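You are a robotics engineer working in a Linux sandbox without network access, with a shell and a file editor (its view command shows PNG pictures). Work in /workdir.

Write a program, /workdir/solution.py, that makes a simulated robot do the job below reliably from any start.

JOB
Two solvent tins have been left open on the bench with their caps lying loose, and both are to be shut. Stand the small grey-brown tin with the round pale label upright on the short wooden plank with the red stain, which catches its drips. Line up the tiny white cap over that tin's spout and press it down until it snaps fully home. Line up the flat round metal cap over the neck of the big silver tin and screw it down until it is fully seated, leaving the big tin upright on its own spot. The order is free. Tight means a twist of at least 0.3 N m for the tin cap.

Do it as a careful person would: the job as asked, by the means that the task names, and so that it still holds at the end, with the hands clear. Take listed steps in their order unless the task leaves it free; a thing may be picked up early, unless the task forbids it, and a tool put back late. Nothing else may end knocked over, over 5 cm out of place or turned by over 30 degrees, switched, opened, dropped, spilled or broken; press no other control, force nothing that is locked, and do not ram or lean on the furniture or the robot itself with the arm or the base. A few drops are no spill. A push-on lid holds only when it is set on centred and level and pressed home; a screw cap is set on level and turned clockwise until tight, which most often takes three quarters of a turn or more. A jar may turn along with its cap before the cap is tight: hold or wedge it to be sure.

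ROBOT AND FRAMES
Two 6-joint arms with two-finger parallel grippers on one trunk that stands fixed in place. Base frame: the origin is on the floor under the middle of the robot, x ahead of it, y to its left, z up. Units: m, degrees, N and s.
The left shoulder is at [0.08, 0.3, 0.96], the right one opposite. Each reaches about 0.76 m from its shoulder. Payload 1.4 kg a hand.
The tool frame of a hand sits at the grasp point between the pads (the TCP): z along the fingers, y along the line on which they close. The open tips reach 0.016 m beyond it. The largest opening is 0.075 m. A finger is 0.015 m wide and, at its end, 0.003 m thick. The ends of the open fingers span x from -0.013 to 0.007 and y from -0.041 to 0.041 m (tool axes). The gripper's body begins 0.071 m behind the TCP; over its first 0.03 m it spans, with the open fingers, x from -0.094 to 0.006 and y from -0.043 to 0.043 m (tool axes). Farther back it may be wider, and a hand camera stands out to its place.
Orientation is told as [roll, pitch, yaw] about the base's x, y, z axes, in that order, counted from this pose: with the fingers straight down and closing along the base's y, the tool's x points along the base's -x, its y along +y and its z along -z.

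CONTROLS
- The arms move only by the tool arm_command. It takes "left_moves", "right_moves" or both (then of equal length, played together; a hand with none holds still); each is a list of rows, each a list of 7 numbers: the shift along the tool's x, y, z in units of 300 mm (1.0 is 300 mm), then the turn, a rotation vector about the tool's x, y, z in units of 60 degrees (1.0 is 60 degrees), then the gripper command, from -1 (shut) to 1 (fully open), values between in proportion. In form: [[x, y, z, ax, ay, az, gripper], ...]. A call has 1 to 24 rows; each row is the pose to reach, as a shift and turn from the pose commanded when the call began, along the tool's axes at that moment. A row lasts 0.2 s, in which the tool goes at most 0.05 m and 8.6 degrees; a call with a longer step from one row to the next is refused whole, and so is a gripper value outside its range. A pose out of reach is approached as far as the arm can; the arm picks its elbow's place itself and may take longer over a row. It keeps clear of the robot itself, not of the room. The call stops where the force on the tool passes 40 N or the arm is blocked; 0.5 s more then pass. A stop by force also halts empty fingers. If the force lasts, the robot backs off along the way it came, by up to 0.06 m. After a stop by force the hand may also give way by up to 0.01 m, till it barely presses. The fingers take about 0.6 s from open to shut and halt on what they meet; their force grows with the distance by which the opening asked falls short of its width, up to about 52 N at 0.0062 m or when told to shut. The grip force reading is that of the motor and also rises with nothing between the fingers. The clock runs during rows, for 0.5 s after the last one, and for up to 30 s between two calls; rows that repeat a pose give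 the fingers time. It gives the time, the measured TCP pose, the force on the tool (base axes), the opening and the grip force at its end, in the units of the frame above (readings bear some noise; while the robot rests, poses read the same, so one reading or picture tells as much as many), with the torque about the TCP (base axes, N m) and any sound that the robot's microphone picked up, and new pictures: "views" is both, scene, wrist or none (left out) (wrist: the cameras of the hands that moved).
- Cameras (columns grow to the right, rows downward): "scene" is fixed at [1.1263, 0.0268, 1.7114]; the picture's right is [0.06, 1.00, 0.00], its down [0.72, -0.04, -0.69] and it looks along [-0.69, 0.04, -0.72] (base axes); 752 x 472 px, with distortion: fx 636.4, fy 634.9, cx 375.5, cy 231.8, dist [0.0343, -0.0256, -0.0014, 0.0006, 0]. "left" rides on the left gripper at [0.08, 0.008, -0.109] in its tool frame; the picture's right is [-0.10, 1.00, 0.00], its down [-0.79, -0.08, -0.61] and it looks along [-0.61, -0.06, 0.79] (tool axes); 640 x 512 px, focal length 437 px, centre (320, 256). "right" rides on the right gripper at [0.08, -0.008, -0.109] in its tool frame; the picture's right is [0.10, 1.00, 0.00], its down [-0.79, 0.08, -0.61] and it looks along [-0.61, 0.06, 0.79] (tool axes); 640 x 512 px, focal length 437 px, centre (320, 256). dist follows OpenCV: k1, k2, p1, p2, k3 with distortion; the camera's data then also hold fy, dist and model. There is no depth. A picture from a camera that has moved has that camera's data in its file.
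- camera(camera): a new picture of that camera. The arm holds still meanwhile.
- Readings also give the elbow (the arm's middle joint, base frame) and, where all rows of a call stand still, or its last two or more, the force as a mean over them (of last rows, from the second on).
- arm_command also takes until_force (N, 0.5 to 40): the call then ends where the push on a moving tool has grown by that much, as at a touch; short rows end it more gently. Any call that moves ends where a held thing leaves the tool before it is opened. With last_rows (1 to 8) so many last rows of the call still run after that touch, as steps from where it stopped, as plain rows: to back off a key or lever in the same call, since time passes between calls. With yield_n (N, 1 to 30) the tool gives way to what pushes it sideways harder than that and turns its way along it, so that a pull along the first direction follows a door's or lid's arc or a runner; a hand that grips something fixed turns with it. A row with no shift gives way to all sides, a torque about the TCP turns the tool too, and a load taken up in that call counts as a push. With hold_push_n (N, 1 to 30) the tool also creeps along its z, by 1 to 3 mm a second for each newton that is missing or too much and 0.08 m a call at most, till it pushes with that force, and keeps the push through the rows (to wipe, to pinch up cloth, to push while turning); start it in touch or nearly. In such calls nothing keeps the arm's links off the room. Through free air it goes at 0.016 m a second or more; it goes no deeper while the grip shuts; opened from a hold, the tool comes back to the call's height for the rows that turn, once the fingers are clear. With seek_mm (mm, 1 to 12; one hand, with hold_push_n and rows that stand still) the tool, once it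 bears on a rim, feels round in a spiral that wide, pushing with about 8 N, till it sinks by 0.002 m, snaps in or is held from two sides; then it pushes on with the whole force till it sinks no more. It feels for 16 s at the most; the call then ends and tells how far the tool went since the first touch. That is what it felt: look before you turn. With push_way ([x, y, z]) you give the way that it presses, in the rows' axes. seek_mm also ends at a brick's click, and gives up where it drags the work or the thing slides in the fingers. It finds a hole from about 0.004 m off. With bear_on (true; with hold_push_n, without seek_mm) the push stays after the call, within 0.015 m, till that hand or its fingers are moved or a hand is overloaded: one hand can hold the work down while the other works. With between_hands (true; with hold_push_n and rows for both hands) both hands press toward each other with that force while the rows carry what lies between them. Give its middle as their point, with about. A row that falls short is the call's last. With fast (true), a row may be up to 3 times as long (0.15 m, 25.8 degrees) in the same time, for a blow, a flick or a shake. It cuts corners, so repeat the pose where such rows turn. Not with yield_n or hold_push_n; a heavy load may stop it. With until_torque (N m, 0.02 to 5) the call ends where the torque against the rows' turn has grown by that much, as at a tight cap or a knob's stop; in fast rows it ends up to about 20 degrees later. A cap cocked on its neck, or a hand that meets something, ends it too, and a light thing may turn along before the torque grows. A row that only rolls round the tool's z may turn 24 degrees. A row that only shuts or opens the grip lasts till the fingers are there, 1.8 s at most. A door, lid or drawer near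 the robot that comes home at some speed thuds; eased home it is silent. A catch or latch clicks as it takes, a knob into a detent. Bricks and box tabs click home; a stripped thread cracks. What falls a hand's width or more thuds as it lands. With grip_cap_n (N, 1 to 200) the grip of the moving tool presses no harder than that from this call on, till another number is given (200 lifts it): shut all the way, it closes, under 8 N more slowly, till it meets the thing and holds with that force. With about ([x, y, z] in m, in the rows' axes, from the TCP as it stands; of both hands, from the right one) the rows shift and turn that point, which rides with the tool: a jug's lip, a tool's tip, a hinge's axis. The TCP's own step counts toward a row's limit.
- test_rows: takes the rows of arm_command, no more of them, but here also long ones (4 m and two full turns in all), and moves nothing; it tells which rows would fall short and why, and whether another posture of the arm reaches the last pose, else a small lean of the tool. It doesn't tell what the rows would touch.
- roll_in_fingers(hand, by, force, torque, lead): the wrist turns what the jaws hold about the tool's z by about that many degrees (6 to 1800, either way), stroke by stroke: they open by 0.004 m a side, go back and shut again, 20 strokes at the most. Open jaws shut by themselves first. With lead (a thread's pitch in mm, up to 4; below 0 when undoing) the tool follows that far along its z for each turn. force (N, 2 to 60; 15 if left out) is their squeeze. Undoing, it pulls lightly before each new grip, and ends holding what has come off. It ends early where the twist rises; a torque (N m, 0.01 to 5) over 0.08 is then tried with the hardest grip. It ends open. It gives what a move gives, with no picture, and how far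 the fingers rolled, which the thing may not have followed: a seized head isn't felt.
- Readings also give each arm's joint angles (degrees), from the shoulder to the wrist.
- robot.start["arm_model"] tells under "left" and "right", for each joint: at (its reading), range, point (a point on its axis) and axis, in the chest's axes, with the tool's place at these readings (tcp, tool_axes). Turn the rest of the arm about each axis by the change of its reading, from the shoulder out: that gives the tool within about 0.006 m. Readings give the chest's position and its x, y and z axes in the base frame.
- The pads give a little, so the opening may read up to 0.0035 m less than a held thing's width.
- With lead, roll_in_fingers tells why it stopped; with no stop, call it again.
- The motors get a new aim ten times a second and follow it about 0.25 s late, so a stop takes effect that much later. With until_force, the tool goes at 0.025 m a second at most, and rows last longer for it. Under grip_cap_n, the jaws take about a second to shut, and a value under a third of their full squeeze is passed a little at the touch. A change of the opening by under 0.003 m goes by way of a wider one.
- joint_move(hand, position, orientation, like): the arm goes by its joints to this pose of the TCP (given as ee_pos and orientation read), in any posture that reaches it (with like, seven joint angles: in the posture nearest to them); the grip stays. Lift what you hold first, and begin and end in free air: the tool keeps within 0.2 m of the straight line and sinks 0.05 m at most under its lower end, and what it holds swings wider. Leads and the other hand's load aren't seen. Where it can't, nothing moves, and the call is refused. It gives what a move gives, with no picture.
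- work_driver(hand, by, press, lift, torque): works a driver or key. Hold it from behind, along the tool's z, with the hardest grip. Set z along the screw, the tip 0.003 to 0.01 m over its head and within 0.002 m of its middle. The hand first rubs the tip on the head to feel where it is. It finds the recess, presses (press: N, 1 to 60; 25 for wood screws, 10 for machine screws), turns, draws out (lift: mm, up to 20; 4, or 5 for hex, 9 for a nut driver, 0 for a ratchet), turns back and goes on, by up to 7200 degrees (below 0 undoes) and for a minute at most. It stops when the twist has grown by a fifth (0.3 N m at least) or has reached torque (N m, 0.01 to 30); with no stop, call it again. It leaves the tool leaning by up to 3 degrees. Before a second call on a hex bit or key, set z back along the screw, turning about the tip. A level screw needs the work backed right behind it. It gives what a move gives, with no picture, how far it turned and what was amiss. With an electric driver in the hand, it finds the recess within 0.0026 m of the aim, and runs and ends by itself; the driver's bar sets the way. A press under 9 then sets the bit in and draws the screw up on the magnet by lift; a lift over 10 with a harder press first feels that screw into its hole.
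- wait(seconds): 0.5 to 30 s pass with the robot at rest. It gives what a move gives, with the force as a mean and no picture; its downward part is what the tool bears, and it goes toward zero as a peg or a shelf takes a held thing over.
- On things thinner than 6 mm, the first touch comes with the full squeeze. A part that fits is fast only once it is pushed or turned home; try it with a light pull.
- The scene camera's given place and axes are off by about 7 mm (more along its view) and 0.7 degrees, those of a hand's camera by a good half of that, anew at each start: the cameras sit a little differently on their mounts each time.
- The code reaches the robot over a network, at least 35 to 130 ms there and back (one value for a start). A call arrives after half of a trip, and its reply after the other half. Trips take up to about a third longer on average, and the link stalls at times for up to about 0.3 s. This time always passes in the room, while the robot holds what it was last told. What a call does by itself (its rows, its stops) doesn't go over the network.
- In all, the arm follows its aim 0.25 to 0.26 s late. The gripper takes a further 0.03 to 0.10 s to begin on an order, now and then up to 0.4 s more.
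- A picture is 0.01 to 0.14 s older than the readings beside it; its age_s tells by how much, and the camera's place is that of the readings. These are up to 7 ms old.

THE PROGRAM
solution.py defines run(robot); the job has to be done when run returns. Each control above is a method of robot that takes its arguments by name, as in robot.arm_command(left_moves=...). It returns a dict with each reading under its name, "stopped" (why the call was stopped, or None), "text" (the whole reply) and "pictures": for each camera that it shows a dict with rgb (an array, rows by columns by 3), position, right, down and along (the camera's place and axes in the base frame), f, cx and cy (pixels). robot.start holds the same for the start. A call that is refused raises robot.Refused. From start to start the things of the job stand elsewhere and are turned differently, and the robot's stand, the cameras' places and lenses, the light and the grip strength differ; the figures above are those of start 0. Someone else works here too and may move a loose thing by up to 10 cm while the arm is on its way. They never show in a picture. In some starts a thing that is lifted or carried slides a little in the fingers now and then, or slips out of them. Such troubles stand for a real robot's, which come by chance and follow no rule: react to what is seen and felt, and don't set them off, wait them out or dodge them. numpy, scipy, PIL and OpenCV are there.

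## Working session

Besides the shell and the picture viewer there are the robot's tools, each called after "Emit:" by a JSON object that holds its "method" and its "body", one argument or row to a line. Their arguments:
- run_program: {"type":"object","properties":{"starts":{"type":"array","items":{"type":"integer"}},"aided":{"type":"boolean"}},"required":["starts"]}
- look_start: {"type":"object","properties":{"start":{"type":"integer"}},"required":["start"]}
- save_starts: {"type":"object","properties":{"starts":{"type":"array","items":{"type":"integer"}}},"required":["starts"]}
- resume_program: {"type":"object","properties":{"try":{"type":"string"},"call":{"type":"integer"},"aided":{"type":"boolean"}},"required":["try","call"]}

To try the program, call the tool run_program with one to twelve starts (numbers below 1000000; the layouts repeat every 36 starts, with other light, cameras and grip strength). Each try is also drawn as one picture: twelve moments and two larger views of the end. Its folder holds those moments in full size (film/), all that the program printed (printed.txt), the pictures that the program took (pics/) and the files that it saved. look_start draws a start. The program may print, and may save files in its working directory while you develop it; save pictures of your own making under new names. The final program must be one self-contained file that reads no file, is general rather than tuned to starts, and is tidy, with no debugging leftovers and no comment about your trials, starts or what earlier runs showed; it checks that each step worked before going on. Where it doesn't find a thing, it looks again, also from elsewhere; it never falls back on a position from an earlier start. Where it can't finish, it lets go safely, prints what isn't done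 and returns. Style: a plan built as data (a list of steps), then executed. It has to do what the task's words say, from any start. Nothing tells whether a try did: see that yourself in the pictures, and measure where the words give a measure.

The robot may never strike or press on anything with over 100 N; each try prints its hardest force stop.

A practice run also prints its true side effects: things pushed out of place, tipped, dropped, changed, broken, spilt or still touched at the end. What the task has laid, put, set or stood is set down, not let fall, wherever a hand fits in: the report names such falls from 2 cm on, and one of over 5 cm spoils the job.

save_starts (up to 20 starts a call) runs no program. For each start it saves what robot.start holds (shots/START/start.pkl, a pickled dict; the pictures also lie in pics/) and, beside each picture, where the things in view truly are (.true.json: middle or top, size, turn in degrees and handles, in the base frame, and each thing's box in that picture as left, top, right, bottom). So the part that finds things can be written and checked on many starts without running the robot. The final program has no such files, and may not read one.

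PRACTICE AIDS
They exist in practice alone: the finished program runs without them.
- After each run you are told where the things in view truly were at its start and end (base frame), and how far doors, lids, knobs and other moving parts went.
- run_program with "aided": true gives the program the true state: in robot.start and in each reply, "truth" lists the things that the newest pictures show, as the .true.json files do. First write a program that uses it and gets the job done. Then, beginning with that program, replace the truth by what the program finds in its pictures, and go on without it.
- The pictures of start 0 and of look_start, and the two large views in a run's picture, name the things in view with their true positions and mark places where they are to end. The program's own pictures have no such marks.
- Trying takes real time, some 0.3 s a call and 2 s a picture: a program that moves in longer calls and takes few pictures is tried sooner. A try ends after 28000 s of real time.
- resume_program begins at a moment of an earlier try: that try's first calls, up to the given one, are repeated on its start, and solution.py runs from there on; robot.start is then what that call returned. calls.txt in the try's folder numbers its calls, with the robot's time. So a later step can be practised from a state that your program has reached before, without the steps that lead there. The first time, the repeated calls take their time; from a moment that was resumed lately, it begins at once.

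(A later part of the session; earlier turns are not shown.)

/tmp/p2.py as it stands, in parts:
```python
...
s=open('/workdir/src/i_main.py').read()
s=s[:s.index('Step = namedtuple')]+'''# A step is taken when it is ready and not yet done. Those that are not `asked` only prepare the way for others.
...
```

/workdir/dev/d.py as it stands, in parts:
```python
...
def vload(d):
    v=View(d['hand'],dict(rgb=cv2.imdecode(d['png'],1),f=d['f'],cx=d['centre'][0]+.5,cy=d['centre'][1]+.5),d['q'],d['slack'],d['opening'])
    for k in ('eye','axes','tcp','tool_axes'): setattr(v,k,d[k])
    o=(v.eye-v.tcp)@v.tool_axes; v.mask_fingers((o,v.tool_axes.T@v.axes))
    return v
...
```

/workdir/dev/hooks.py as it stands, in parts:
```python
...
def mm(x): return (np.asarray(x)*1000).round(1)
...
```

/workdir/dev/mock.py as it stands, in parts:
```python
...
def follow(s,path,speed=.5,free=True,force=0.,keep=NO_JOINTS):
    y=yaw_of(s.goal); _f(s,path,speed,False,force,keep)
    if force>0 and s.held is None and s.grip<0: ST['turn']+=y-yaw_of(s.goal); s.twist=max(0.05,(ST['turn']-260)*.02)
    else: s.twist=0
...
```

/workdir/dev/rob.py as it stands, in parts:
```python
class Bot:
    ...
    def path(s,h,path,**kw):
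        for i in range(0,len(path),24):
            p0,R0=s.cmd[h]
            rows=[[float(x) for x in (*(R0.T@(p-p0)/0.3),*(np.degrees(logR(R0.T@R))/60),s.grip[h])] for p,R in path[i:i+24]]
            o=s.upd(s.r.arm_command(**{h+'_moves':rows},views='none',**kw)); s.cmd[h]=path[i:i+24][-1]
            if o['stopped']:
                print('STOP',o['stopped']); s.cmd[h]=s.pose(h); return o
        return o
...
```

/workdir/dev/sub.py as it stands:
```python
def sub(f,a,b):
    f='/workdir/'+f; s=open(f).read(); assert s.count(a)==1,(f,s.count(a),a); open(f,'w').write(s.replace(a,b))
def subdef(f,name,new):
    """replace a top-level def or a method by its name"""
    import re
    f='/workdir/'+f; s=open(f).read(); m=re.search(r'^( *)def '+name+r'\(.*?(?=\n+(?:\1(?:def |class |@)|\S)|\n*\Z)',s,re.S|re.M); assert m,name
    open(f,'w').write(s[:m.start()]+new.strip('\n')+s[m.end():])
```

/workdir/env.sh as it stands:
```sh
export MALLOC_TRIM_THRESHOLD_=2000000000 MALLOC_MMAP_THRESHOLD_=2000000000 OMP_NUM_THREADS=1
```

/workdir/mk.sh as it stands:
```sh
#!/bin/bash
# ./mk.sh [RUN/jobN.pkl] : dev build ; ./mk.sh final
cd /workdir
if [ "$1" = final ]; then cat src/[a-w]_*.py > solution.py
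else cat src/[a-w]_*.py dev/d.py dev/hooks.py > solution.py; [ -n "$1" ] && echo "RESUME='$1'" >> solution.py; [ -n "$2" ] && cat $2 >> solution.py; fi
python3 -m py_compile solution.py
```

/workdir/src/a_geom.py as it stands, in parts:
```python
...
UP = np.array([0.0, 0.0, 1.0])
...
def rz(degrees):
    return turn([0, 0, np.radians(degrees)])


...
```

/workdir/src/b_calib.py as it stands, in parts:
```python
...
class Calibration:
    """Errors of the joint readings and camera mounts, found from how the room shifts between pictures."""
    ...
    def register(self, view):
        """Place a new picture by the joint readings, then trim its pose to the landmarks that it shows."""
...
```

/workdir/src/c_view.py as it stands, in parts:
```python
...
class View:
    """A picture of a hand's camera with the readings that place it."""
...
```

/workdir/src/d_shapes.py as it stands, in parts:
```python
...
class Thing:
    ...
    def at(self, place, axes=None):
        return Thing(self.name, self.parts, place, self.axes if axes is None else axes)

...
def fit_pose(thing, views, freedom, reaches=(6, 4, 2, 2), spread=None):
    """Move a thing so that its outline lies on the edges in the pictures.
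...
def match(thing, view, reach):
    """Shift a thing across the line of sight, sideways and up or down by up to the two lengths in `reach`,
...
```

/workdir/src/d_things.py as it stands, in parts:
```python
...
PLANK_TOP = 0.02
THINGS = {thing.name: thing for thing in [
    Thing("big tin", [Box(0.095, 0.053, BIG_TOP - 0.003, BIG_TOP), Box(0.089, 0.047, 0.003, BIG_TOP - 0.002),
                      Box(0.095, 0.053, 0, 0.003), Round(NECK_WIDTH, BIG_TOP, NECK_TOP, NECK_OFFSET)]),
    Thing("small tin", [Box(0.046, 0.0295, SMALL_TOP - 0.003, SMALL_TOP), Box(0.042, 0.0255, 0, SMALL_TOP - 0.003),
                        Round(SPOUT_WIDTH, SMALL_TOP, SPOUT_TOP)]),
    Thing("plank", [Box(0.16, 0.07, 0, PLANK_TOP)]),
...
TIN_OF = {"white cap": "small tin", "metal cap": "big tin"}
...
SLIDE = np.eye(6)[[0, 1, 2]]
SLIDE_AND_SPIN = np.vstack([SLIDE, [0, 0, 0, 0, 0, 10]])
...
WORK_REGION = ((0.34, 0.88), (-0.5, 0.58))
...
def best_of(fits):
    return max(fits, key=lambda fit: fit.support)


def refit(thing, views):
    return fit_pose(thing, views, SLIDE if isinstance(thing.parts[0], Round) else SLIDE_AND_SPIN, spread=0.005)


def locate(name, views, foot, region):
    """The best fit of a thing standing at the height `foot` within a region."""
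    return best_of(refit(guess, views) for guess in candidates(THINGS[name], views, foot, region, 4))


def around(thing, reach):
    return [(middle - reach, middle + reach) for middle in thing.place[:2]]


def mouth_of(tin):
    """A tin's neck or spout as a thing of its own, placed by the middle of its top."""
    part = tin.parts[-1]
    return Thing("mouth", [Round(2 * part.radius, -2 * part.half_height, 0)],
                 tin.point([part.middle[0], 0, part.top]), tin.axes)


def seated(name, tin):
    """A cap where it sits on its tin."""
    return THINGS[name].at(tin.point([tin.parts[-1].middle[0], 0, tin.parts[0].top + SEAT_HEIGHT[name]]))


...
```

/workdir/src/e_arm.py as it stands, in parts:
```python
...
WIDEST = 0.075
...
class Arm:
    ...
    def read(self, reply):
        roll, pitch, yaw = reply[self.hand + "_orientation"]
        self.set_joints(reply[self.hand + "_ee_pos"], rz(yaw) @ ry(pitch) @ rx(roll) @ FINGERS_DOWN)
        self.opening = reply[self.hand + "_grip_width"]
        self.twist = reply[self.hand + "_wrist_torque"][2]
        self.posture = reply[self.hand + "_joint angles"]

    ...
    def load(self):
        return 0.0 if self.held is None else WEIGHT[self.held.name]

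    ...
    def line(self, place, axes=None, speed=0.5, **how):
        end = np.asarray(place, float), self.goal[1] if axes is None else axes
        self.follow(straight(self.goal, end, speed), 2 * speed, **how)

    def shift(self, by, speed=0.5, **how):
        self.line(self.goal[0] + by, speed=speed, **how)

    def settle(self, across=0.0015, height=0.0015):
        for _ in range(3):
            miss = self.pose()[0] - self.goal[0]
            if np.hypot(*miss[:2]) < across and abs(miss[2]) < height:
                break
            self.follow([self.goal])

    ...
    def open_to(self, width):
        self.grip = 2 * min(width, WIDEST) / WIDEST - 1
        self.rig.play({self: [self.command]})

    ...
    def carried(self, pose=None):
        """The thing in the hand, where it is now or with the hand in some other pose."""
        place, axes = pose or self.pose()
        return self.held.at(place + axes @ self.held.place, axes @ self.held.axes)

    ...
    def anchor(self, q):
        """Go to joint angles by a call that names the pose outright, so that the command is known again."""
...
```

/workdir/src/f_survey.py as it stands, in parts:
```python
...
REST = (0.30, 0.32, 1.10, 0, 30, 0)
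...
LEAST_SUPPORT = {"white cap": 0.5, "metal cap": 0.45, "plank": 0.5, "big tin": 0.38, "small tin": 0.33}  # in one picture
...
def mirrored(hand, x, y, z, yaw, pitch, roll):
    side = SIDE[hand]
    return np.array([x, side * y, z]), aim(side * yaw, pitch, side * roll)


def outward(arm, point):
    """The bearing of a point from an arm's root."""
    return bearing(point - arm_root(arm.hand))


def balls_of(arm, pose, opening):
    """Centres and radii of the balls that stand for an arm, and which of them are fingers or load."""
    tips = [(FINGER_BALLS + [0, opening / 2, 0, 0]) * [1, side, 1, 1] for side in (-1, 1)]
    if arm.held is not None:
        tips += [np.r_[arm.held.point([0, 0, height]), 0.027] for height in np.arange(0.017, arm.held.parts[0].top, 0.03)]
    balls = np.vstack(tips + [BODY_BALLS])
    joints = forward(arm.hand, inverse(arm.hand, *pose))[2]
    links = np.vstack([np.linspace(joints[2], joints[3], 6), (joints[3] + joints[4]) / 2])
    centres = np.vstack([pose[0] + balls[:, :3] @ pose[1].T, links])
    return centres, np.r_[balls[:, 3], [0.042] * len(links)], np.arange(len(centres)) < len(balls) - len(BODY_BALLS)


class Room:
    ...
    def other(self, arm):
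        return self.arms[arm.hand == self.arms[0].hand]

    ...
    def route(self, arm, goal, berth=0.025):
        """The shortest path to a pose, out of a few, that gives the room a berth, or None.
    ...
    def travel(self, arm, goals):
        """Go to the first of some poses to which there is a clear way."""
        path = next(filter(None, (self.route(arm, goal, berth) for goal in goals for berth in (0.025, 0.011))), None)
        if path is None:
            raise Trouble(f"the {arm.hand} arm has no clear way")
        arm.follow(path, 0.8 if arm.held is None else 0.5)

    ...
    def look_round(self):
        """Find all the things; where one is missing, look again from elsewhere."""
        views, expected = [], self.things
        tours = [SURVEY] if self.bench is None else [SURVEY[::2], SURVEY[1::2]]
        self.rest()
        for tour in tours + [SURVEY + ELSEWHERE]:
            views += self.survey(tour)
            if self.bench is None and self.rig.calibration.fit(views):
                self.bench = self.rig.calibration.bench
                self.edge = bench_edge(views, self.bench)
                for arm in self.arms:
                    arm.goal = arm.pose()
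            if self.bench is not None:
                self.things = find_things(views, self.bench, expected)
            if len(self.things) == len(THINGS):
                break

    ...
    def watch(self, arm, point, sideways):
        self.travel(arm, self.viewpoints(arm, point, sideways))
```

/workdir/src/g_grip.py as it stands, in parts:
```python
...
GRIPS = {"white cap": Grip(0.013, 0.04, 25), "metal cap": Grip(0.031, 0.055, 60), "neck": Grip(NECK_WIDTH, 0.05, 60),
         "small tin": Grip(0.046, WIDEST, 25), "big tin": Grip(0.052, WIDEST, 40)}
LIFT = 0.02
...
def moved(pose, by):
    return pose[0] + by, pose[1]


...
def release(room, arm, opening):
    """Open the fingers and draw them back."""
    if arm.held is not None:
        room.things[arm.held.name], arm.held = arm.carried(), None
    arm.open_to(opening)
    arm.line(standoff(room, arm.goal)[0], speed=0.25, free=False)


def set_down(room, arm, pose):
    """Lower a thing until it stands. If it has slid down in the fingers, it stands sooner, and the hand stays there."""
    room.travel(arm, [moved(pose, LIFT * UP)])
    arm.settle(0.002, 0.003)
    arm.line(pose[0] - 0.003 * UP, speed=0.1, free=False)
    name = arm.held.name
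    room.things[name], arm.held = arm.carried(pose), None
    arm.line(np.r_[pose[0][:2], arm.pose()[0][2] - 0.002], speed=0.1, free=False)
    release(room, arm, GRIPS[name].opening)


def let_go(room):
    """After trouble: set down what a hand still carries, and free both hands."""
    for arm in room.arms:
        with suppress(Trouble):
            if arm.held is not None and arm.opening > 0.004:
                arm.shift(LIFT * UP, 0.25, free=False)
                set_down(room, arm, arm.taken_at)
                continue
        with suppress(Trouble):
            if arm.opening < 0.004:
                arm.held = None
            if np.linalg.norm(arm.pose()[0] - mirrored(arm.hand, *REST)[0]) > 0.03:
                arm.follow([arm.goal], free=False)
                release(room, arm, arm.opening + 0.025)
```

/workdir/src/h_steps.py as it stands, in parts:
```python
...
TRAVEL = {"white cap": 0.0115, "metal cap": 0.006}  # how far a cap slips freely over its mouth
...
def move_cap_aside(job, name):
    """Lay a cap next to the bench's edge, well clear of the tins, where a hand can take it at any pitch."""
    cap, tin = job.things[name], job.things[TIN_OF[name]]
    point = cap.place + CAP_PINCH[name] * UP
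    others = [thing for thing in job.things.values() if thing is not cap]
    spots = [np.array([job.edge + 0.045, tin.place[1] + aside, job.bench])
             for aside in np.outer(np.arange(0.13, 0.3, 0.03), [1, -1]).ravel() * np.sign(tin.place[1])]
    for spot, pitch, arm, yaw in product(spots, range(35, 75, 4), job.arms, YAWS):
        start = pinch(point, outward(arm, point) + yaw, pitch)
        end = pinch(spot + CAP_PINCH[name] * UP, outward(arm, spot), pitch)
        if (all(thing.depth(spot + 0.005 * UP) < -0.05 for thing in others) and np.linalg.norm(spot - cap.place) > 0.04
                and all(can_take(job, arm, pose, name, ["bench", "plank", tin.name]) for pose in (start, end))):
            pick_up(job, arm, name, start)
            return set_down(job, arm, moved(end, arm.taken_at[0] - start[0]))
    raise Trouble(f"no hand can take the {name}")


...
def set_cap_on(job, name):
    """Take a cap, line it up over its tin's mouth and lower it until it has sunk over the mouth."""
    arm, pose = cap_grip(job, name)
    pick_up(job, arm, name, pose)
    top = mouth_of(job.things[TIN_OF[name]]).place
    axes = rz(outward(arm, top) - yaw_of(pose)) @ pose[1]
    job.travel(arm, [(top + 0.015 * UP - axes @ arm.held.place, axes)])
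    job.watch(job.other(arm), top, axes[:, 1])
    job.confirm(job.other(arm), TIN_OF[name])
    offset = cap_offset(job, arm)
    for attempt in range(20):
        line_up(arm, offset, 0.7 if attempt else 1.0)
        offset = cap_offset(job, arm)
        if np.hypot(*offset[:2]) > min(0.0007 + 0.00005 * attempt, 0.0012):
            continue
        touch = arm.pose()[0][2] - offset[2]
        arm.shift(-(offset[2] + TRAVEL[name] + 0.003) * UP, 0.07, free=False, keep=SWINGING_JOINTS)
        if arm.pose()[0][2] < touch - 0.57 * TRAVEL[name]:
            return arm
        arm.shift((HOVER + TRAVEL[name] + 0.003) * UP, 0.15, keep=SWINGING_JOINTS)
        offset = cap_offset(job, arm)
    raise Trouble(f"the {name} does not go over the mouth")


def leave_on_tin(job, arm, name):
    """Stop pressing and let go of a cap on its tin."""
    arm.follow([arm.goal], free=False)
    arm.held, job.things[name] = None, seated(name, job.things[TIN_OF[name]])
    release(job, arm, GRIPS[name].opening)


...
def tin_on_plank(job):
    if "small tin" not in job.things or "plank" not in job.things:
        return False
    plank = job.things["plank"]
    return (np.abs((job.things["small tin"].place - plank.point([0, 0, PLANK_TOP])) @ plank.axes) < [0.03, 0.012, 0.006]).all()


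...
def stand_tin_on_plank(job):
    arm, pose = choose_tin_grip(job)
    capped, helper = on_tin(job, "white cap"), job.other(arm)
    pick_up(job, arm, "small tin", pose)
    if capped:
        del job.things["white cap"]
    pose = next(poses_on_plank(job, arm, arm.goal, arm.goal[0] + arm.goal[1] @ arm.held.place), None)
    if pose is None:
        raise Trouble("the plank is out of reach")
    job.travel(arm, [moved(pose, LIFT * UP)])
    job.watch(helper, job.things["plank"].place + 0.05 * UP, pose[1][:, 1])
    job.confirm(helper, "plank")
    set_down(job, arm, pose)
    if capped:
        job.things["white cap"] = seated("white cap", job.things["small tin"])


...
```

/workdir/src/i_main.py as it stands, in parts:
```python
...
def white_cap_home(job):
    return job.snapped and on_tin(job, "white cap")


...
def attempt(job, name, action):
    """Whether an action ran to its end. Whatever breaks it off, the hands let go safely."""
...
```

```bash
cd /workdir && cat dev/lib.py dev/sub.py dev/mock.py dev/moves.py; grep -n "FOUND" runs/034_start9057/log.txt | cut -c1-300
```

```text
import glob,pickle,time,sys,json,os
for _f in sorted(glob.glob('/workdir/src/[a-w]_*.py')): exec(compile(open(_f).read(),_f,'exec'))
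np.set_printoptions(precision=2,suppress=True,linewidth=200)
def rpy_to_R(o): return rz(o[2])@ry(o[1])@rx(o[0])@FINGERS_DOWN
def mk(d,prev=None):
    h=d['cam']; q=inverse(h,np.array(d[h+'_ee_pos']),rpy_to_R(d[h+'_orientation']))
    return View(h,d['pic'],q,np.tanh((inverse(h,*d['cmd'][h])-q)/0.1),d[h+'_grip_width'])
def tile(ims,cols,out='/workdir/pics/a.png'):
    ims=list(ims)
    while len(ims)%cols: ims.append(ims[0]*0)
    cv2.imwrite(out,np.vstack([np.hstack(ims[i:i+cols]) for i in range(0,len(ims),cols)]))
exec(open('/workdir/dev/d.py').read())
def loadrun(run):
    D,cd=pickle.load(open(run+'/cal.pkl','rb')); c=Calibration(); c.__dict__.update(cd); n=int(run.split('start')[-1])%36; T={}
    for f in glob.glob(f'/workdir/shots/{n}/pics/*.true.json'):
        for t in json.load(open(f))['things']: T[t['name']]=t
    OFF={'thinner tin':[0,0],'tin cap':[-.06,.1],'naphtha tin':[-.02,.2],'spout cap':[-.07,.27]}
    for k in OFF:
        if k in T: b=np.array(T[k]['centre'][:2])-OFF[k]
    for k in OFF: T.setdefault(k,dict(centre=[*(b+OFF[k]),.9],yaw=-90))
    return [vload(d) for d in D],c,T
def crop(v,things,centre,size,out=240,gamma=1.0,dots=True):
    c,d=v.project(np.asarray(centre,float))
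    if d<0.05 or not v.shows(c): return None
    sc=out/(size*v.f/d); up=v.project(np.asarray(centre)+[0,0,.01])[0]-c; up/=np.linalg.norm(up); A=sc*np.array([[-up[1],up[0]],[-up[0],-up[1]]])
    M=np.c_[A,out/2-A@c]; im=cv2.warpAffine(np.uint8(255*(v.rgb[:,:,::-1]/255)**gamma),M,(out,out),flags=cv2.INTER_CUBIC)
    for th in things if dots else []:
        p=v.project(th.outline(v.eye)[0])[0]
        for x,ok in zip(p@A.T+M[:,2],v.clear(p)): cv2.circle(im,np.int32(x*8),8,(0,255,0) if ok else (0,0,255),-1,cv2.LINE_AA,3)
    return im
NM={'big tin':'thinner tin','small tin':'naphtha tin','plank':'finish test plank','metal cap':'tin cap','white cap':'spout cap'}
def sub(f,a,b):
    f='/workdir/'+f; s=open(f).read(); assert s.count(a)==1,(f,s.count(a),a); open(f,'w').write(s.replace(a,b))
def subdef(f,name,new):
    """replace a top-level def or a method by its name"""
    import re
    f='/workdir/'+f; s=open(f).read(); m=re.search(r'^( *)def '+name+r'\(.*?(?=\n+(?:\1(?:def |class |@)|\S)|\n*\Z)',s,re.S|re.M); assert m,name
    open(f,'w').write(s[:m.start()]+new.strip('\n')+s[m.end():])
exec(open('/workdir/dev/lib.py').read())
import traceback
L=pickle.load(open('/workdir/dev/layouts.pkl','rb')); start=pickle.load(open('/workdir/shots/0/start.pkl','rb'))
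class R0: start=start; Refused=KeyError
LOG=[]; ST={}
def play(s,cmds,**o):
    for a,p in cmds.items():
        a.command=p[-1]; a.q=a.joints_for(a.goal); a.slack=np.zeros(6); ST['rows']+=len(p); ST['m']=min(ST['m'],min(margin(q) for q in p))
        if a.grip>-1: a.opening=(a.grip+1)/2*WIDEST
    s.sounds.append('heard: snap')
Rig.play=play; Arm.anchor=lambda s,q:None
def grasp(a,n): a.grip=-1; a.opening=GRIPS[n].width; ST['turn0']=yaw_of(a.goal)
Room.confirm=lambda s,a,n,strict=1:np.zeros(3)
def lr(s): s.rest()
Room.look_round=lr
def cap_offset(job,arm): return arm.carried().place-mouth_of(job.things[TIN_OF[arm.held.name]]).place
_f=Arm.follow
def follow(s,path,speed=.5,free=True,force=0.,keep=NO_JOINTS):
    y=yaw_of(s.goal); _f(s,path,speed,False,force,keep)
    if force>0 and s.held is None and s.grip<0: ST['turn']+=y-yaw_of(s.goal); s.twist=max(0.05,(ST['turn']-260)*.02)
    else: s.twist=0
Arm.follow=follow
def pit(R): return round(float(np.degrees(np.arccos(-R[2,2]))))
_m=move_in
def move_in(j,a,n,p): LOG.append(f"{a.hand[0]}:{n[0]}{n.split()[-1][0]} y{round(yaw_of(p))} p{pit(p[1])}"+(f" h{p[0][2]-.9:.2f}" if 'tin' in n else '')); _m(j,a,n,p)
_c=choose_stroke
def choose_stroke(*a): r=_c(*a); LOG.append(f"st{r[1]}/{r[2]}"); return r
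_w=Room.watch
def watch(j,a,p,s):
    _w(j,a,p,s); e=a.goal[0]+a.goal[1]@CAMERA_PLACE[a.hand]; u=unit((p-e)*[1,1,0]); r=(p-e)@a.goal[1]@CAMERA_AXES[a.hand]; assert r[1]<0; LOG.append(f"w{np.linalg.norm(p-e):.2f}/{np.degrees(np.arccos(abs(u@s))):.0f}")
Room.watch=watch
_s=slide_big_tin
def slide_big_tin(j,t): LOG.append(f"SLIDE{((t.place-j.things['big tin'].place)[:2]*100).round()}{bearing(t.axes[:,0]):.0f}"); _s(j,t)
def make(n,dx,move=None):
    b,pl=L[n]; b=b+[dx,0]; job=Job(R0); job.bench=.9; job.edge=b[0]-.15
    job.things={k:THINGS[k].at([*(b+o),.9],rz(-90)) for k,o in {'big tin':[0,0],'metal cap':[-.06,.1],'small tin':[-.02,.2],'white cap':[-.07,.27]}.items()}
    job.things['plank']=THINGS['plank'].at([pl[0][0]+dx,pl[0][1],.9],rz(pl[1]))
    if move: job.things[move[0]].place+=move[1]

    for a in job.arms: a.goal=mirrored(a.hand,*REST); a.q=a.command=a.joints_for(a.goal); a.twist=0
    return job
def sim(n,dx,move=None):
    LOG.clear(); ST.update(rows=0,m=99,turn=0); job=make(n,dx,move); t=time.time(); import io,contextlib; o=io.StringIO()
    try:
        with contextlib.redirect_stdout(o): carry_out(job)
    except Exception: LOG.append(traceback.format_exc()[-400:])
    nd=[s.name[:14] for s in PLAN if not s.done(job)]
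    return not nd and not o.getvalue(),f"{n} {dx:+.2f} {move or ''} {' '.join(LOG)} |m{ST['m']:.0f} {time.time()-t:.0f}s {'NOT DONE '+str(nd) if nd else ''} {set(l.split(': ')[-1] for l in o.getvalue().splitlines()) or ''}"
if __name__=='__main__':
    for n in eval(sys.argv[1]):
        for dx in eval(sys.argv[2]): print(sim(n,dx)[1],flush=True)
import pickle,glob,sys,os,numpy as np
for run in sys.argv[1:]:
    last={}; out=[]
    for f in sorted(glob.glob(f'{run}/v*.pkl')):
        d=pickle.load(open(f,'rb')); T=d['truth'] or []; T=T['things'] if isinstance(T,dict) else T
        for t in T:
            if t['name'] not in('finish test plank','thinner tin','naphtha tin','tin cap','spout cap'): continue
            c=np.array(t.get('centre',t.get('middle')))
            if t['name'] in last and np.linalg.norm(c-last[t['name']][0])>.015 and d['caller'] in('survey','<listcomp>') and int(os.path.basename(f)[1:4])<34 or t['name'] in last and 'plank' in t['name'] and np.linalg.norm(c-last[t['name']][0])>.005: out.append(f"{t['name']} {last[t['name']][1]}->{os.path.basename(f)} {last[t['name']][0]}->{c} tcp {[np.round(a[0][0],2).tolist() for a in d['arms'].values()]}")
            last[t['name']]=c,os.path.basename(f)
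    if out: print(run,*out,sep='\n  ')
3:32[37] FOUND bench 0.8994 edge 0.436 big tin [ 586. -216.  899.] -90 s0.45; small tin [565. -17. 899.] 91 s0.47; plank [578. 216. 899.] 162 s0.49; metal cap [ 526. -117.  899.] 0 s0.62; white cap [514.  53. 900.] 0 s0.64
41:83[153] FOUND bench 0.8994 edge 0.436 big tin [ 586. -216.  899.] -90 s0.47; small tin [562. -16. 900.] 90 s0.38; plank [578. 217. 899.] 162 s0.50; metal cap [ 526. -117.  899.] 0 s0.63; white cap [ 564.  -16. 1011.] 0 s0.55
53:124[236] FOUND bench 0.8994 edge 0.436 big tin [ 586. -216.  899.] -90 s0.47; small tin [583. 216. 920.] 80 s0.38; plank [578. 217. 899.] 162 s0.50; metal cap [ 526. -117.  899.] 0 s0.63; white cap [ 582.  216. 1032.] 0 s0.51
94:179[330] FOUND bench 0.8994 edge 0.436 big tin [ 586. -216.  899.] -90 s0.43; small tin [583. 216. 920.] 80 s0.39; plank [578. 217. 899.] 162 s0.51; metal cap [ 586. -242. 1079.] 0 s0.45; white cap [ 582.  216. 1032.] 0 s0.51
151:319[535] FOUND bench 0.8994 edge 0.436 big tin [ 582. -215.  900.] -82 s0.39; small tin [583. 216. 920.] 81 s0.37; plank [578. 216. 899.] 162 s0.49; white cap [ 583.  216. 1032.] 0 s0.54
```

```bash
cd /workdir && cat > dev/t50.py <<'EOF'
exec(open('/workdir/dev/lib.py').read())
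import re
for run in sorted(glob.glob('/workdir/runs/03[24]_*')):
    L=open(run+'/log.txt').read(); out=[]
    for m in re.finditer(r'^(\d+)\[\d+\] FOUND bench (\S+) edge \S+ (.*)$',L,re.M):
        n=int(m[1]); fs=[f for f in sorted(glob.glob(run+'/v*.pkl')) if n-16<=int(os.path.basename(f)[1:4])<=n]
        D=[pickle.load(open(f,'rb')) for f in fs]; D=[d for d in D if d['caller'] in('survey','<listcomp>')]
        if n<40: continue
        V=[vload(d) for d in D]
        T={}
        for p in m[3].split('; '):
            q=re.match(r'(.*) \[ *(\S+) +(\S+) +(\S+)\] (\S+) s(\S+)',p); T[q[1]]=THINGS[q[1]].at([float(q[i])/1000 for i in(2,3,4)],rz(float(q[5])))
        tin=refit(T['big tin'],V); on='metal cap' not in T or T['metal cap'].place[2]>1
        c=fit_pose(seated('metal cap',tin),V,SLIDE,(4,2,2),.003); k=fit_pose(mouth_of(tin),V,SLIDE,(4,2,2),.003)
        out.append(f"{'ON' if on else 'off'} c{c.support:.2f} n{k.support:.2f}"+(f" b{locate('metal cap',V,float(m[2]),WORK_REGION).support:.2f}" if on else ''))
    print(run.split('start')[-1],' | '.join(out),flush=True)
EOF
. env.sh; timeout 560 python3 dev/t50.py
```

```text
1083 off c0.37 n0.50 | off c0.38 n0.52 | off c0.37 n0.47 | off c0.39 n0.50 | ON c0.54 n0.27 b0.36 | ON c0.51 n0.39 b0.39 | ON c0.48 n0.39 b0.41
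123466 off c0.38 n0.48 | off c0.38 n0.49 | off c0.35 n0.47 | off c0.38 n0.50 | ON c0.50 n0.29 b0.36 | ON c0.49 n0.40 b0.38 | ON c0.46 n0.39 b0.37
2216 off c0.29 n0.44 | off c0.29 n0.43 | ON c0.48 n0.28 b0.32 | ON c0.45 n0.32 b0.33
40541 off c0.30 n0.42 | off c0.30 n0.43 | ON c0.50 n0.30 b0.32 | ON c0.46 n0.32 b0.33
468 off c0.37 n0.50 | off c0.38 n0.50 | off c0.39 n0.50 | ON c0.52 n0.33 b0.32 | ON c0.50 n0.35 b0.31 | ON c0.50 n0.38 b0.27
477 off c0.40 n0.52 | off c0.41 n0.52 | off c0.38 n0.49 | ON c0.52 n0.40 b0.37 | ON c0.52 n0.40 b0.35 | ON c0.51 n0.39 b0.39
499 off c0.37 n0.50 | off c0.37 n0.50 | off c0.39 n0.49 | off c0.35 n0.47 | off c0.38 n0.48 | ON c0.53 n0.24 b0.40 | ON c0.51 n0.36 b0.42 | ON c0.50 n0.39 b0.42
503 off c0.28 n0.43 | off c0.32 n0.43 | off c0.31 n0.43 | off c0.34 n0.45 | ON c0.47 n0.24 b0.33 | ON c0.42 n0.34 b0.34 | ON c0.44 n0.28 b0.42
517 off c0.33 n0.47 | off c0.33 n0.47 | ON c0.50 n0.28 b0.36 | ON c0.48 n0.37 b0.33
5530 off c0.37 n0.49 | off c0.36 n0.48 | off c0.32 n0.45 | ON c0.50 n0.25 b0.38 | ON c0.49 n0.38 b0.39 | ON c0.44 n0.33 b0.37
654321 off c0.36 n0.46 | off c0.38 n0.45 | off c0.36 n0.48 | ON c0.51 n0.27 b0.38 | ON c0.47 n0.37 b0.34 | ON c0.46 n0.36 b0.38
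77558 off c0.34 n0.50 | off c0.32 n0.49 | ON c0.56 n0.24 b0.37 | ON c0.53 n0.35 b0.38
1001 off c0.34 n0.43 | off c0.35 n0.42 | off c0.34 n0.44 | ON c0.48 n0.36 b0.40 | ON c0.43 n0.36 b0.31 | ON c0.44 n0.35 b0.41
10064 off c0.33 n0.46 | off c0.32 n0.46 | ON c0.48 n0.28 b0.33 | ON c0.46 n0.34 b0.32
11071 off c0.36 n0.46 | off c0.33 n0.46 | off c0.35 n0.47 | ON c0.47 n0.24 b0.42 | ON c0.44 n0.37 b0.36 | ON c0.46 n0.33 b0.40
12078 off c0.35 n0.44 | off c0.31 n0.44 | ON c0.50 n0.22 b0.42 | ON c0.45 n0.34 b0.41
2008 off c0.38 n0.48 | off c0.38 n0.50 | off c0.36 n0.49 | ON c0.50 n0.27 b0.35 | ON c0.48 n0.40 b0.40 | ON c0.51 n0.42 b0.36
3015 off c0.31 n0.45 | off c0.21 n0.44 | ON c0.47 n0.22 b0.36 | ON c0.45 n0.35 b0.35
4022 off c0.30 n0.45 | off c0.30 n0.45 | ON c0.53 n0.21 b0.35 | ON c0.50 n0.31 b0.36
5029 off c0.37 n0.47 | off c0.38 n0.47 | off c0.38 n0.48 | off c0.33 n0.47 | ON c0.47 n0.35 b0.33 | ON c0.48 n0.41 b0.34 | ON c0.46 n0.37 b0.34
6036 off c0.41 n0.47 | off c0.34 n0.47 | off c0.37 n0.48 | off c0.38 n0.49 | ON c0.52 n0.25 b0.33 | ON c0.46 n0.38 b0.33 | ON c0.47 n0.38 b0.34
7043 off c0.36 n0.47 | off c0.35 n0.47 | ON c0.52 n0.25 b0.37 | ON c0.50 n0.37 b0.38
8050 off c0.35 n0.47 | off c0.31 n0.47 | off c0.29 n0.43 | ON c0.48 n0.27 b0.36 | ON c0.44 n0.36 b0.35 | ON c0.43 n0.35 b0.36
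9057 off c0.26 n0.42 | off c0.26 n0.40 | ON c0.45 n0.23 b0.34 | ON c0.39 n0.24 b0.33
```

```bash
cd /workdir && cat > dev/t51.py <<'EOF'
exec(open('/workdir/dev/lib.py').read())
import re
for run in sorted(glob.glob('/workdir/runs/03[24]_*')):
    L=open(run+'/log.txt').read(); out=[]
    for m in list(re.finditer(r'^(\d+)\[\d+\] FOUND bench (\S+) edge \S+ (.*)$',L,re.M))[:4]:
        n=int(m[1]); fs=[f for f in sorted(glob.glob(run+'/v*.pkl')) if n-(16 if n>40 else 32)<=int(os.path.basename(f)[1:4])<=n]
        D=[pickle.load(open(f,'rb')) for f in fs]; D=[d for d in D if d['caller'] in('survey','<listcomp>')]
        if n<40:
            c=Calibration(); c.__dict__.update(pickle.load(open(run+'/base.pkl','rb'))['cal']); V=[]
            for d in D:
                v=View(d['hand'],dict(rgb=cv2.imdecode(d['png'],1),f=d['f'],cx=d['centre'][0]+.5,cy=d['centre'][1]+.5),d['q'],d['slack'],d['opening']); V.append(v)
            V=[v for k,v in enumerate(V) if k//2%2==0]
            for v in V: c.register(v)
        else: V=[vload(d) for d in D]
        T={}
        for p in m[3].split('; '):
            q=re.match(r'(.*) \[ *(\S+) +(\S+) +(\S+)\] (\S+) s(\S+)',p); T[q[1]]=THINGS[q[1]].at([float(q[i])/1000 for i in(2,3,4)],rz(float(q[5])))
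        tin=refit(T['small tin'],V); on='white cap' not in T or T['white cap'].place[2]>1
        c=fit_pose(seated('white cap',tin),V,SLIDE,(4,2,2),.003); k=fit_pose(mouth_of(tin),V,SLIDE,(4,2,2),.003)
        out.append(f"{'ON' if on else 'off'} c{c.support:.2f} n{k.support:.2f}"+(f" b{locate('white cap',V,float(m[2]),WORK_REGION).support:.2f}" if on else f" b{refit(T['white cap'],V).support:.2f}"))
    print(run.split('start')[-1],' | '.join(out),flush=True)
EOF
. env.sh; timeout 570 python3 dev/t51.py
```

```text
1083 off c0.33 n0.55 b0.67 | ON c0.63 n0.44 b0.37 | ON c0.58 n0.45 b0.35 | ON c0.58 n0.46 b0.36
123466 off c0.33 n0.52 b0.64 | ON c0.60 n0.42 b0.32 | ON c0.59 n0.46 b0.45 | ON c0.58 n0.48 b0.33
2216 off c0.30 n0.54 b0.65 | ON c0.60 n0.39 b0.43 | ON c0.55 n0.35 b0.41 | ON c0.55 n0.35 b0.38
40541 off c0.28 n0.54 b0.61 | ON c0.61 n0.41 b0.46 | ON c0.59 n0.34 b0.46 | ON c0.59 n0.35 b0.45
468 off c0.33 n0.56 b0.67 | ON c0.62 n0.42 b0.34 | ON c0.53 n0.47 b0.38 | ON c0.55 n0.46 b0.41
477 off c0.35 n0.56 b0.65 | ON c0.62 n0.45 b0.33 | ON c0.57 n0.46 b0.39 | ON c0.57 n0.47 b0.35
499 off c0.29 n0.53 b0.66 | ON c0.60 n0.43 b0.41 | ON c0.59 n0.45 b0.45 | ON c0.58 n0.45 b0.45
503 off c0.29 n0.53 b0.66 | ON c0.59 n0.41 b0.45 | ON c0.59 n0.42 b0.46 | ON c0.59 n0.40 b0.46
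517 off c0.28 n0.54 b0.66 | ON c0.59 n0.41 b0.44 | ON c0.60 n0.38 b0.34 | ON c0.59 n0.37 b0.39
5530 off c0.33 n0.54 b0.65 | ON c0.60 n0.42 b0.33 | ON c0.55 n0.45 b0.46 | ON c0.54 n0.45 b0.28
654321 off c0.29 n0.54 b0.66 | ON c0.60 n0.41 b0.46 | ON c0.56 n0.42 b0.41 | ON c0.55 n0.43 b0.41
77558 off c0.27 n0.57 b0.67 | ON c0.63 n0.42 b0.47 | ON c0.63 n0.40 b0.43 | ON c0.63 n0.37 b0.40
1001 off c0.31 n0.54 b0.66 | ON c0.61 n0.42 b0.42 | ON c0.61 n0.36 b0.45 | ON c0.62 n0.37 b0.46
10064 off c0.30 n0.53 b0.67 | ON c0.60 n0.43 b0.43 | ON c0.58 n0.39 b0.39 | ON c0.55 n0.41 b0.39
11071 off c0.28 n0.55 b0.69 | ON c0.61 n0.40 b0.42 | ON c0.62 n0.38 b0.46 | ON c0.61 n0.37 b0.47
12078 off c0.29 n0.55 b0.66 | ON c0.61 n0.42 b0.43 | ON c0.61 n0.38 b0.46 | ON c0.60 n0.38 b0.45
2008 off c0.31 n0.56 b0.66 | ON c0.62 n0.42 b0.37 | ON c0.58 n0.44 b0.33 | ON c0.59 n0.47 b0.38
3015 off c0.28 n0.55 b0.64 | ON c0.62 n0.40 b0.50 | ON c0.62 n0.33 b0.50 | ON c0.61 n0.35 b0.49
4022 off c0.28 n0.55 b0.66 | ON c0.63 n0.42 b0.50 | ON c0.64 n0.38 b0.49 | ON c0.63 n0.38 b0.49
5029 off c0.30 n0.53 b0.64 | ON c0.60 n0.43 b0.33 | ON c0.54 n0.43 b0.35 | ON c0.53 n0.44 b0.33
6036 off c0.31 n0.54 b0.66 | ON c0.62 n0.44 b0.43 | ON c0.59 n0.39 b0.48 | ON c0.61 n0.42 b0.48
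7043 off c0.30 n0.58 b0.66 | ON c0.63 n0.42 b0.47 | ON c0.56 n0.43 b0.45 | ON c0.56 n0.45 b0.45
8050 off c0.31 n0.52 b0.63 | ON c0.60 n0.39 b0.31 | ON c0.50 n0.41 b0.40 | ON c0.49 n0.42 b0.41
9057 off c0.25 n0.48 b0.63 | ON c0.55 n0.38 b0.42 | ON c0.51 n0.41 b0.41 | ON c0.50 n0.40 b0.40
```

```bash
cd /workdir && cp -r src dev/src_034 && cat > /tmp/e.py <<'EOF'
exec(open('/workdir/dev/sub.py').read())
subdef('src/d_things.py','find_things','''
def top_fits(name, tin, views):
    """A cap as it sits on its tin, and the bare mouth, each fitted to the pictures."""
    return [fit_pose(part, views, SLIDE, (4, 2, 2), 0.003) for part in (seated(name, tin), mouth_of(tin))]


def find_cap(loose, tin, views):
    """Unless a cap is plainly seen elsewhere, it is on its tin if it suits the pictures better than the bare mouth."""
    capped, bare = top_fits(loose.name, tin, views)
    if loose.support < 0.56 and capped.support > bare.support:
        return capped
    return loose if loose.support > 0.48 else THINGS[loose.name]


def find_things(views, bench, expected):
    """Each thing that the pictures show, by its name. It is looked for everywhere, and closely where it is expected."""
    found = {name: locate(name, views, bench, WORK_REGION) for name in THINGS}
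    for name, thing in expected.items():
        found[name] = best_of([found[name], refit(thing, views)])
    for name in "small tin", *TIN_OF:
        found[name] = best_of([found[name], locate(name, views, bench + PLANK_TOP, around(found["plank"], 0.09))])
    either_way = [found["big tin"].at(found["big tin"].place, rz(yaw) @ found["big tin"].axes) for yaw in (0, 180)]
    tin = max(either_way, key=lambda tin: best_of(top_fits("metal cap", tin, views)).support)
    found["big tin"] = fit_pose(tin, views, SLIDE_AND_SPIN, (3, 2))
    for name, tin_name in TIN_OF.items():
        found[name] = find_cap(found[name], found[tin_name], views)
    return {name: thing for name, thing in found.items() if thing.support > 0.3}
''')
subdef('src/g_grip.py','set_down','''
def hover(room, arm, pose):
    """Carry a thing to above a pose, high enough for one that has slid down in the fingers."""
    room.travel(arm, [moved(pose, share * LIFT * UP) for share in (2, 1.5, 1)])
    arm.settle(0.002, 0.003)


def put_down(room, arm, height):
    """Lower the hand to a height and let go. If its load stands sooner, the hand no longer follows, and stays there."""
    name, pose = arm.held.name, (np.r_[arm.goal[0][:2], height], arm.goal[1])
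    while arm.goal[0][2] > height - 0.002 and arm.pose()[0][2] < arm.goal[0][2] + 0.009:
        arm.shift(-min(0.007, arm.goal[0][2] - height + 0.003) * UP, 0.1, free=False)
    room.things[name], arm.held = arm.carried(pose), None
    arm.line(np.r_[pose[0][:2], arm.pose()[0][2] - 0.002], speed=0.1, free=False)
    release(room, arm, GRIPS[name].opening)
''')
subdef('src/g_grip.py','let_go','''
def let_go(room):
    """After trouble: draw the empty hands back, then set down what the other one carries, if possible where it was."""
    for arm in room.arms:
        if arm.opening < 0.004:
            arm.held = None
        if arm.held is None and not resting(arm):
            with suppress(Trouble):
                arm.follow([arm.goal], free=False)
                release(room, arm, arm.opening + 0.025)
    for arm in room.arms:
        if arm.held is not None:
            with suppress(Trouble):
                arm.shift(LIFT * UP, 0.25, free=False)
                room.rest([room.other(arm)])
            with suppress(Trouble):
                hover(room, arm, arm.taken_at)
            with suppress(Trouble):
                put_down(room, arm, arm.taken_at[0][2])
''')
sub('src/g_grip.py','''    if arm.held is not None:
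        room.things[arm.held.name], arm.held = arm.carried(), None
    arm.open_to(opening)''','''    arm.open_to(opening)''')
subdef('src/f_survey.py','rest','''
    def rest(self, arms):
        """Bring arms back to their resting poses, the one with a clear way first."""
        away = [arm for arm in arms if not resting(arm)]
        if len(away) == 2 and self.route(away[0], mirrored(away[0].hand, *REST)) is None:
            away.reverse()
        for arm in away:
            self.travel(arm, [mirrored(arm.hand, *REST)])
            arm.anchor(arm.command)
            arm.open_to(WIDEST)
''')
sub('src/f_survey.py','        self.rest()\n','        self.rest(self.arms)\n')
sub('src/f_survey.py','''def outward(arm, point):''','''def resting(arm):
    return np.linalg.norm(arm.pose()[0] - mirrored(arm.hand, *REST)[0]) < 0.03


def outward(arm, point):''')
sub('src/h_steps.py','''            return set_down(job, arm, moved(end, arm.taken_at[0] - start[0]))''','''            hover(job, arm, end)
            return put_down(job, arm, end[0][2])''')
sub('src/h_steps.py','''    job.travel(arm, [moved(pose, LIFT * UP)])
    job.watch(helper''','''    hover(job, arm, pose)
    job.watch(helper''')
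sub('src/h_steps.py','''    set_down(job, arm, pose)
''','''    put_down(job, arm, pose[0][2])
''')
sub('dev/mock.py','s.rest()','s.rest(s.arms)')
EOF
python3 /tmp/e.py; grep -n "release(\|set_down" src/*; sed -n '/^def release/,$p' src/g_grip.py
```

```text
src/g_grip.py:70:def release(room, arm, opening):
src/g_grip.py:89:    release(room, arm, GRIPS[name].opening)
src/g_grip.py:100:                release(room, arm, arm.opening + 0.025)
src/h_steps.py:116:    release(job, arm, GRIPS[name].opening)
src/h_steps.py:271:    release(job, arm, GRIPS[part].opening)
src/h_steps.py:336:            return release(job, arm, GRIPS[name].opening)
src/h_steps.py:351:    release(job, holder, WIDEST)
def release(room, arm, opening):
    """Open the fingers and draw them back."""
    arm.open_to(opening)
    arm.line(standoff(room, arm.goal)[0], speed=0.25, free=False)


def hover(room, arm, pose):
    """Carry a thing to above a pose, high enough for one that has slid down in the fingers."""
    room.travel(arm, [moved(pose, share * LIFT * UP) for share in (2, 1.5, 1)])
    arm.settle(0.002, 0.003)


def put_down(room, arm, height):
    """Lower the hand to a height and let go. If its load stands sooner, the hand no longer follows, and stays there."""
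    name, pose = arm.held.name, (np.r_[arm.goal[0][:2], height], arm.goal[1])
    while arm.goal[0][2] > height - 0.002 and arm.pose()[0][2] < arm.goal[0][2] + 0.009:
        arm.shift(-min(0.007, arm.goal[0][2] - height + 0.003) * UP, 0.1, free=False)
    room.things[name], arm.held = arm.carried(pose), None
    arm.line(np.r_[pose[0][:2], arm.pose()[0][2] - 0.002], speed=0.1, free=False)
    release(room, arm, GRIPS[name].opening)


def let_go(room):
    """After trouble: draw the empty hands back, then set down what the other one carries, if possible where it was."""
    for arm in room.arms:
        if arm.opening < 0.004:
            arm.held = None
        if arm.held is None and not resting(arm):
            with suppress(Trouble):
                arm.follow([arm.goal], free=False)
                release(room, arm, arm.opening + 0.025)
    for arm in room.arms:
        if arm.held is not None:
            with suppress(Trouble):
                arm.shift(LIFT * UP, 0.25, free=False)
                room.rest([room.other(arm)])
            with suppress(Trouble):
                hover(room, arm, arm.taken_at)
            with suppress(Trouble):
                put_down(room, arm, arm.taken_at[0][2])
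```

```bash
cd /workdir && cat > /tmp/e.py <<'EOF'
exec(open('/workdir/dev/sub.py').read())
sub('src/g_grip.py','''    while arm.goal[0][2] > height - 0.002 and arm.pose()[0][2] < arm.goal[0][2] + 0.009:
        arm.shift(-min(0.007, arm.goal[0][2] - height + 0.003) * UP, 0.1, free=False)
''','''    with suppress(Trouble):
        while arm.goal[0][2] > height - 0.002 and arm.pose()[0][2] < arm.goal[0][2] + 0.009:
            arm.shift(-min(0.007, arm.goal[0][2] - height + 0.003) * UP, 0.1, free=False)
''')
sub('src/h_steps.py','''        if arm.pose()[0][2] < touch - 0.57 * TRAVEL[name]:
            return arm
''','''        if arm.pose()[0][2] < touch - 0.57 * TRAVEL[name]:
            arm.held, job.things[name] = None, seated(name, job.things[TIN_OF[name]])
            return arm
''')
sub('src/h_steps.py','''    arm.held, job.things[name] = None, seated(name, job.things[TIN_OF[name]])
    release(job, arm, GRIPS[name].opening)
''','''    release(job, arm, GRIPS[name].opening)
''')
EOF
python3 /tmp/e.py; . env.sh; (timeout 560 python3 dev/mock.py "range(0,36,2)" "[0]" > /tmp/m1.txt & timeout 560 python3 dev/mock.py "range(1,36,2)" "[0]" > /tmp/m2.txt; wait); cat /tmp/m1.txt /tmp/m2.txt | sed 's/ +0.00.*|/ |/' | tr '\n' ';'
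```

```text
0 |m10 9s  ;2 |m6 8s  ;4 |m10 8s  ;6 |m10 8s  ;8 |m11 7s  ;10 |m7 8s  ;12 |m5 7s  ;14 |m11 8s  ;16 |m7 6s  ;18 |m9 6s  ;20 |m11 6s  ;22 |m8 9s  ;24 |m6 6s  ;26 |m11 6s  ;28 |m10 7s  ;30 |m6 6s  ;32 |m2 8s  ;34 |m-1 7s  ;1 |m10 9s  ;3 |m8 9s  ;5 |m11 6s  ;7 |m9 7s  ;9 |m2 8s  ;11 |m8 10s  ;13 |m11 6s  ;15 |m6 7s  ;17 |m5 7s  ;19 |m6 6s  ;21 |m6 6s  ;23 |m9 6s  ;25 |m10 6s  ;27 |m11 8s  ;29 |m10 7s  ;31 |m4 11s  ;33 |m11 6s  ;35 |m6 6s  ;
```

```bash
cd /workdir && cat > dev/x1.py <<'EOF'
def experiment(job):
    LEAST_SUPPORT['plank']=.9
    attempt(job,'stand',stand_tin_on_plank); job.look_round()
    print('EXP',{n:mm(t.place).round().tolist() for n,t in job.things.items() if 'small' in n})
    attempt(job,'stand',stand_tin_on_plank); job.look_round()
    print('EXP',tin_on_plank(job),white_cap_home(job))
EOF
./mk.sh 034_start4022/job82.pkl dev/x1.py; head -3 runs/034_start4022/calls.txt
```

```text
1 1.9 s arm_command
2 2.9 s joint_move
3 4.8 s arm_command
```

Emit:
{"method": "resume_program", "body": {
  "try": "034_start4022",
  "call": 82,
  "aided": true
}}

```text
start 4022: the program ran to its end; ended at 338 s after 97 calls; force stops 0; side effects: none; picture: runs/035_start4022/film.png
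truly, at the start (base frame, m): naphtha tin middle [0.52, 0.03, 0.962], turned -90.0 degrees; finish test plank middle [0.498, 0.31, 0.91], turned -110.0 degrees; thinner tin middle [0.54, -0.17, 0.993], turned -90.0 degrees; spout cap middle [0.47, 0.1, 0.908], turned -90.0 degrees; tin cap middle [0.48, -0.07, 0.906], turned -90.0 degrees; nine volt battery middle [0.71, 0.185, 0.924], turned -90.0 degrees; grimy bridge cover middle [0.725, 0.35, 0.908], turned -78.0 degrees; spare pickup middle [0.73, 0.25, 0.908], turned -82.0 degrees; solder spool middle [0.72, -0.18, 0.917], turned -150.0 degrees
truly, at the end (base frame, m): naphtha tin middle [0.502, 0.309, 0.982], turned -89.0 degrees; finish test plank middle [0.498, 0.31, 0.91], turned -110.0 degrees; thinner tin middle [0.54, -0.17, 0.993], turned -90.0 degrees; spout cap middle [0.502, 0.309, 1.04], turned -95.0 degrees; tin cap middle [0.48, -0.07, 0.906], turned -90.0 degrees
truly, parts that move: cleaner start button slides from 0 (shut) to 3 (open) mm: -0 at the start, -0 to -0 on the way, -0 at the end
Trouble with 'stand': the plank is not where it was seen.
EXP {'small tin': [528.0, 31.0, 898.0]}
EXP True True
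```

```bash
cd /workdir && ./mk.sh
```

```text
(no output)
```

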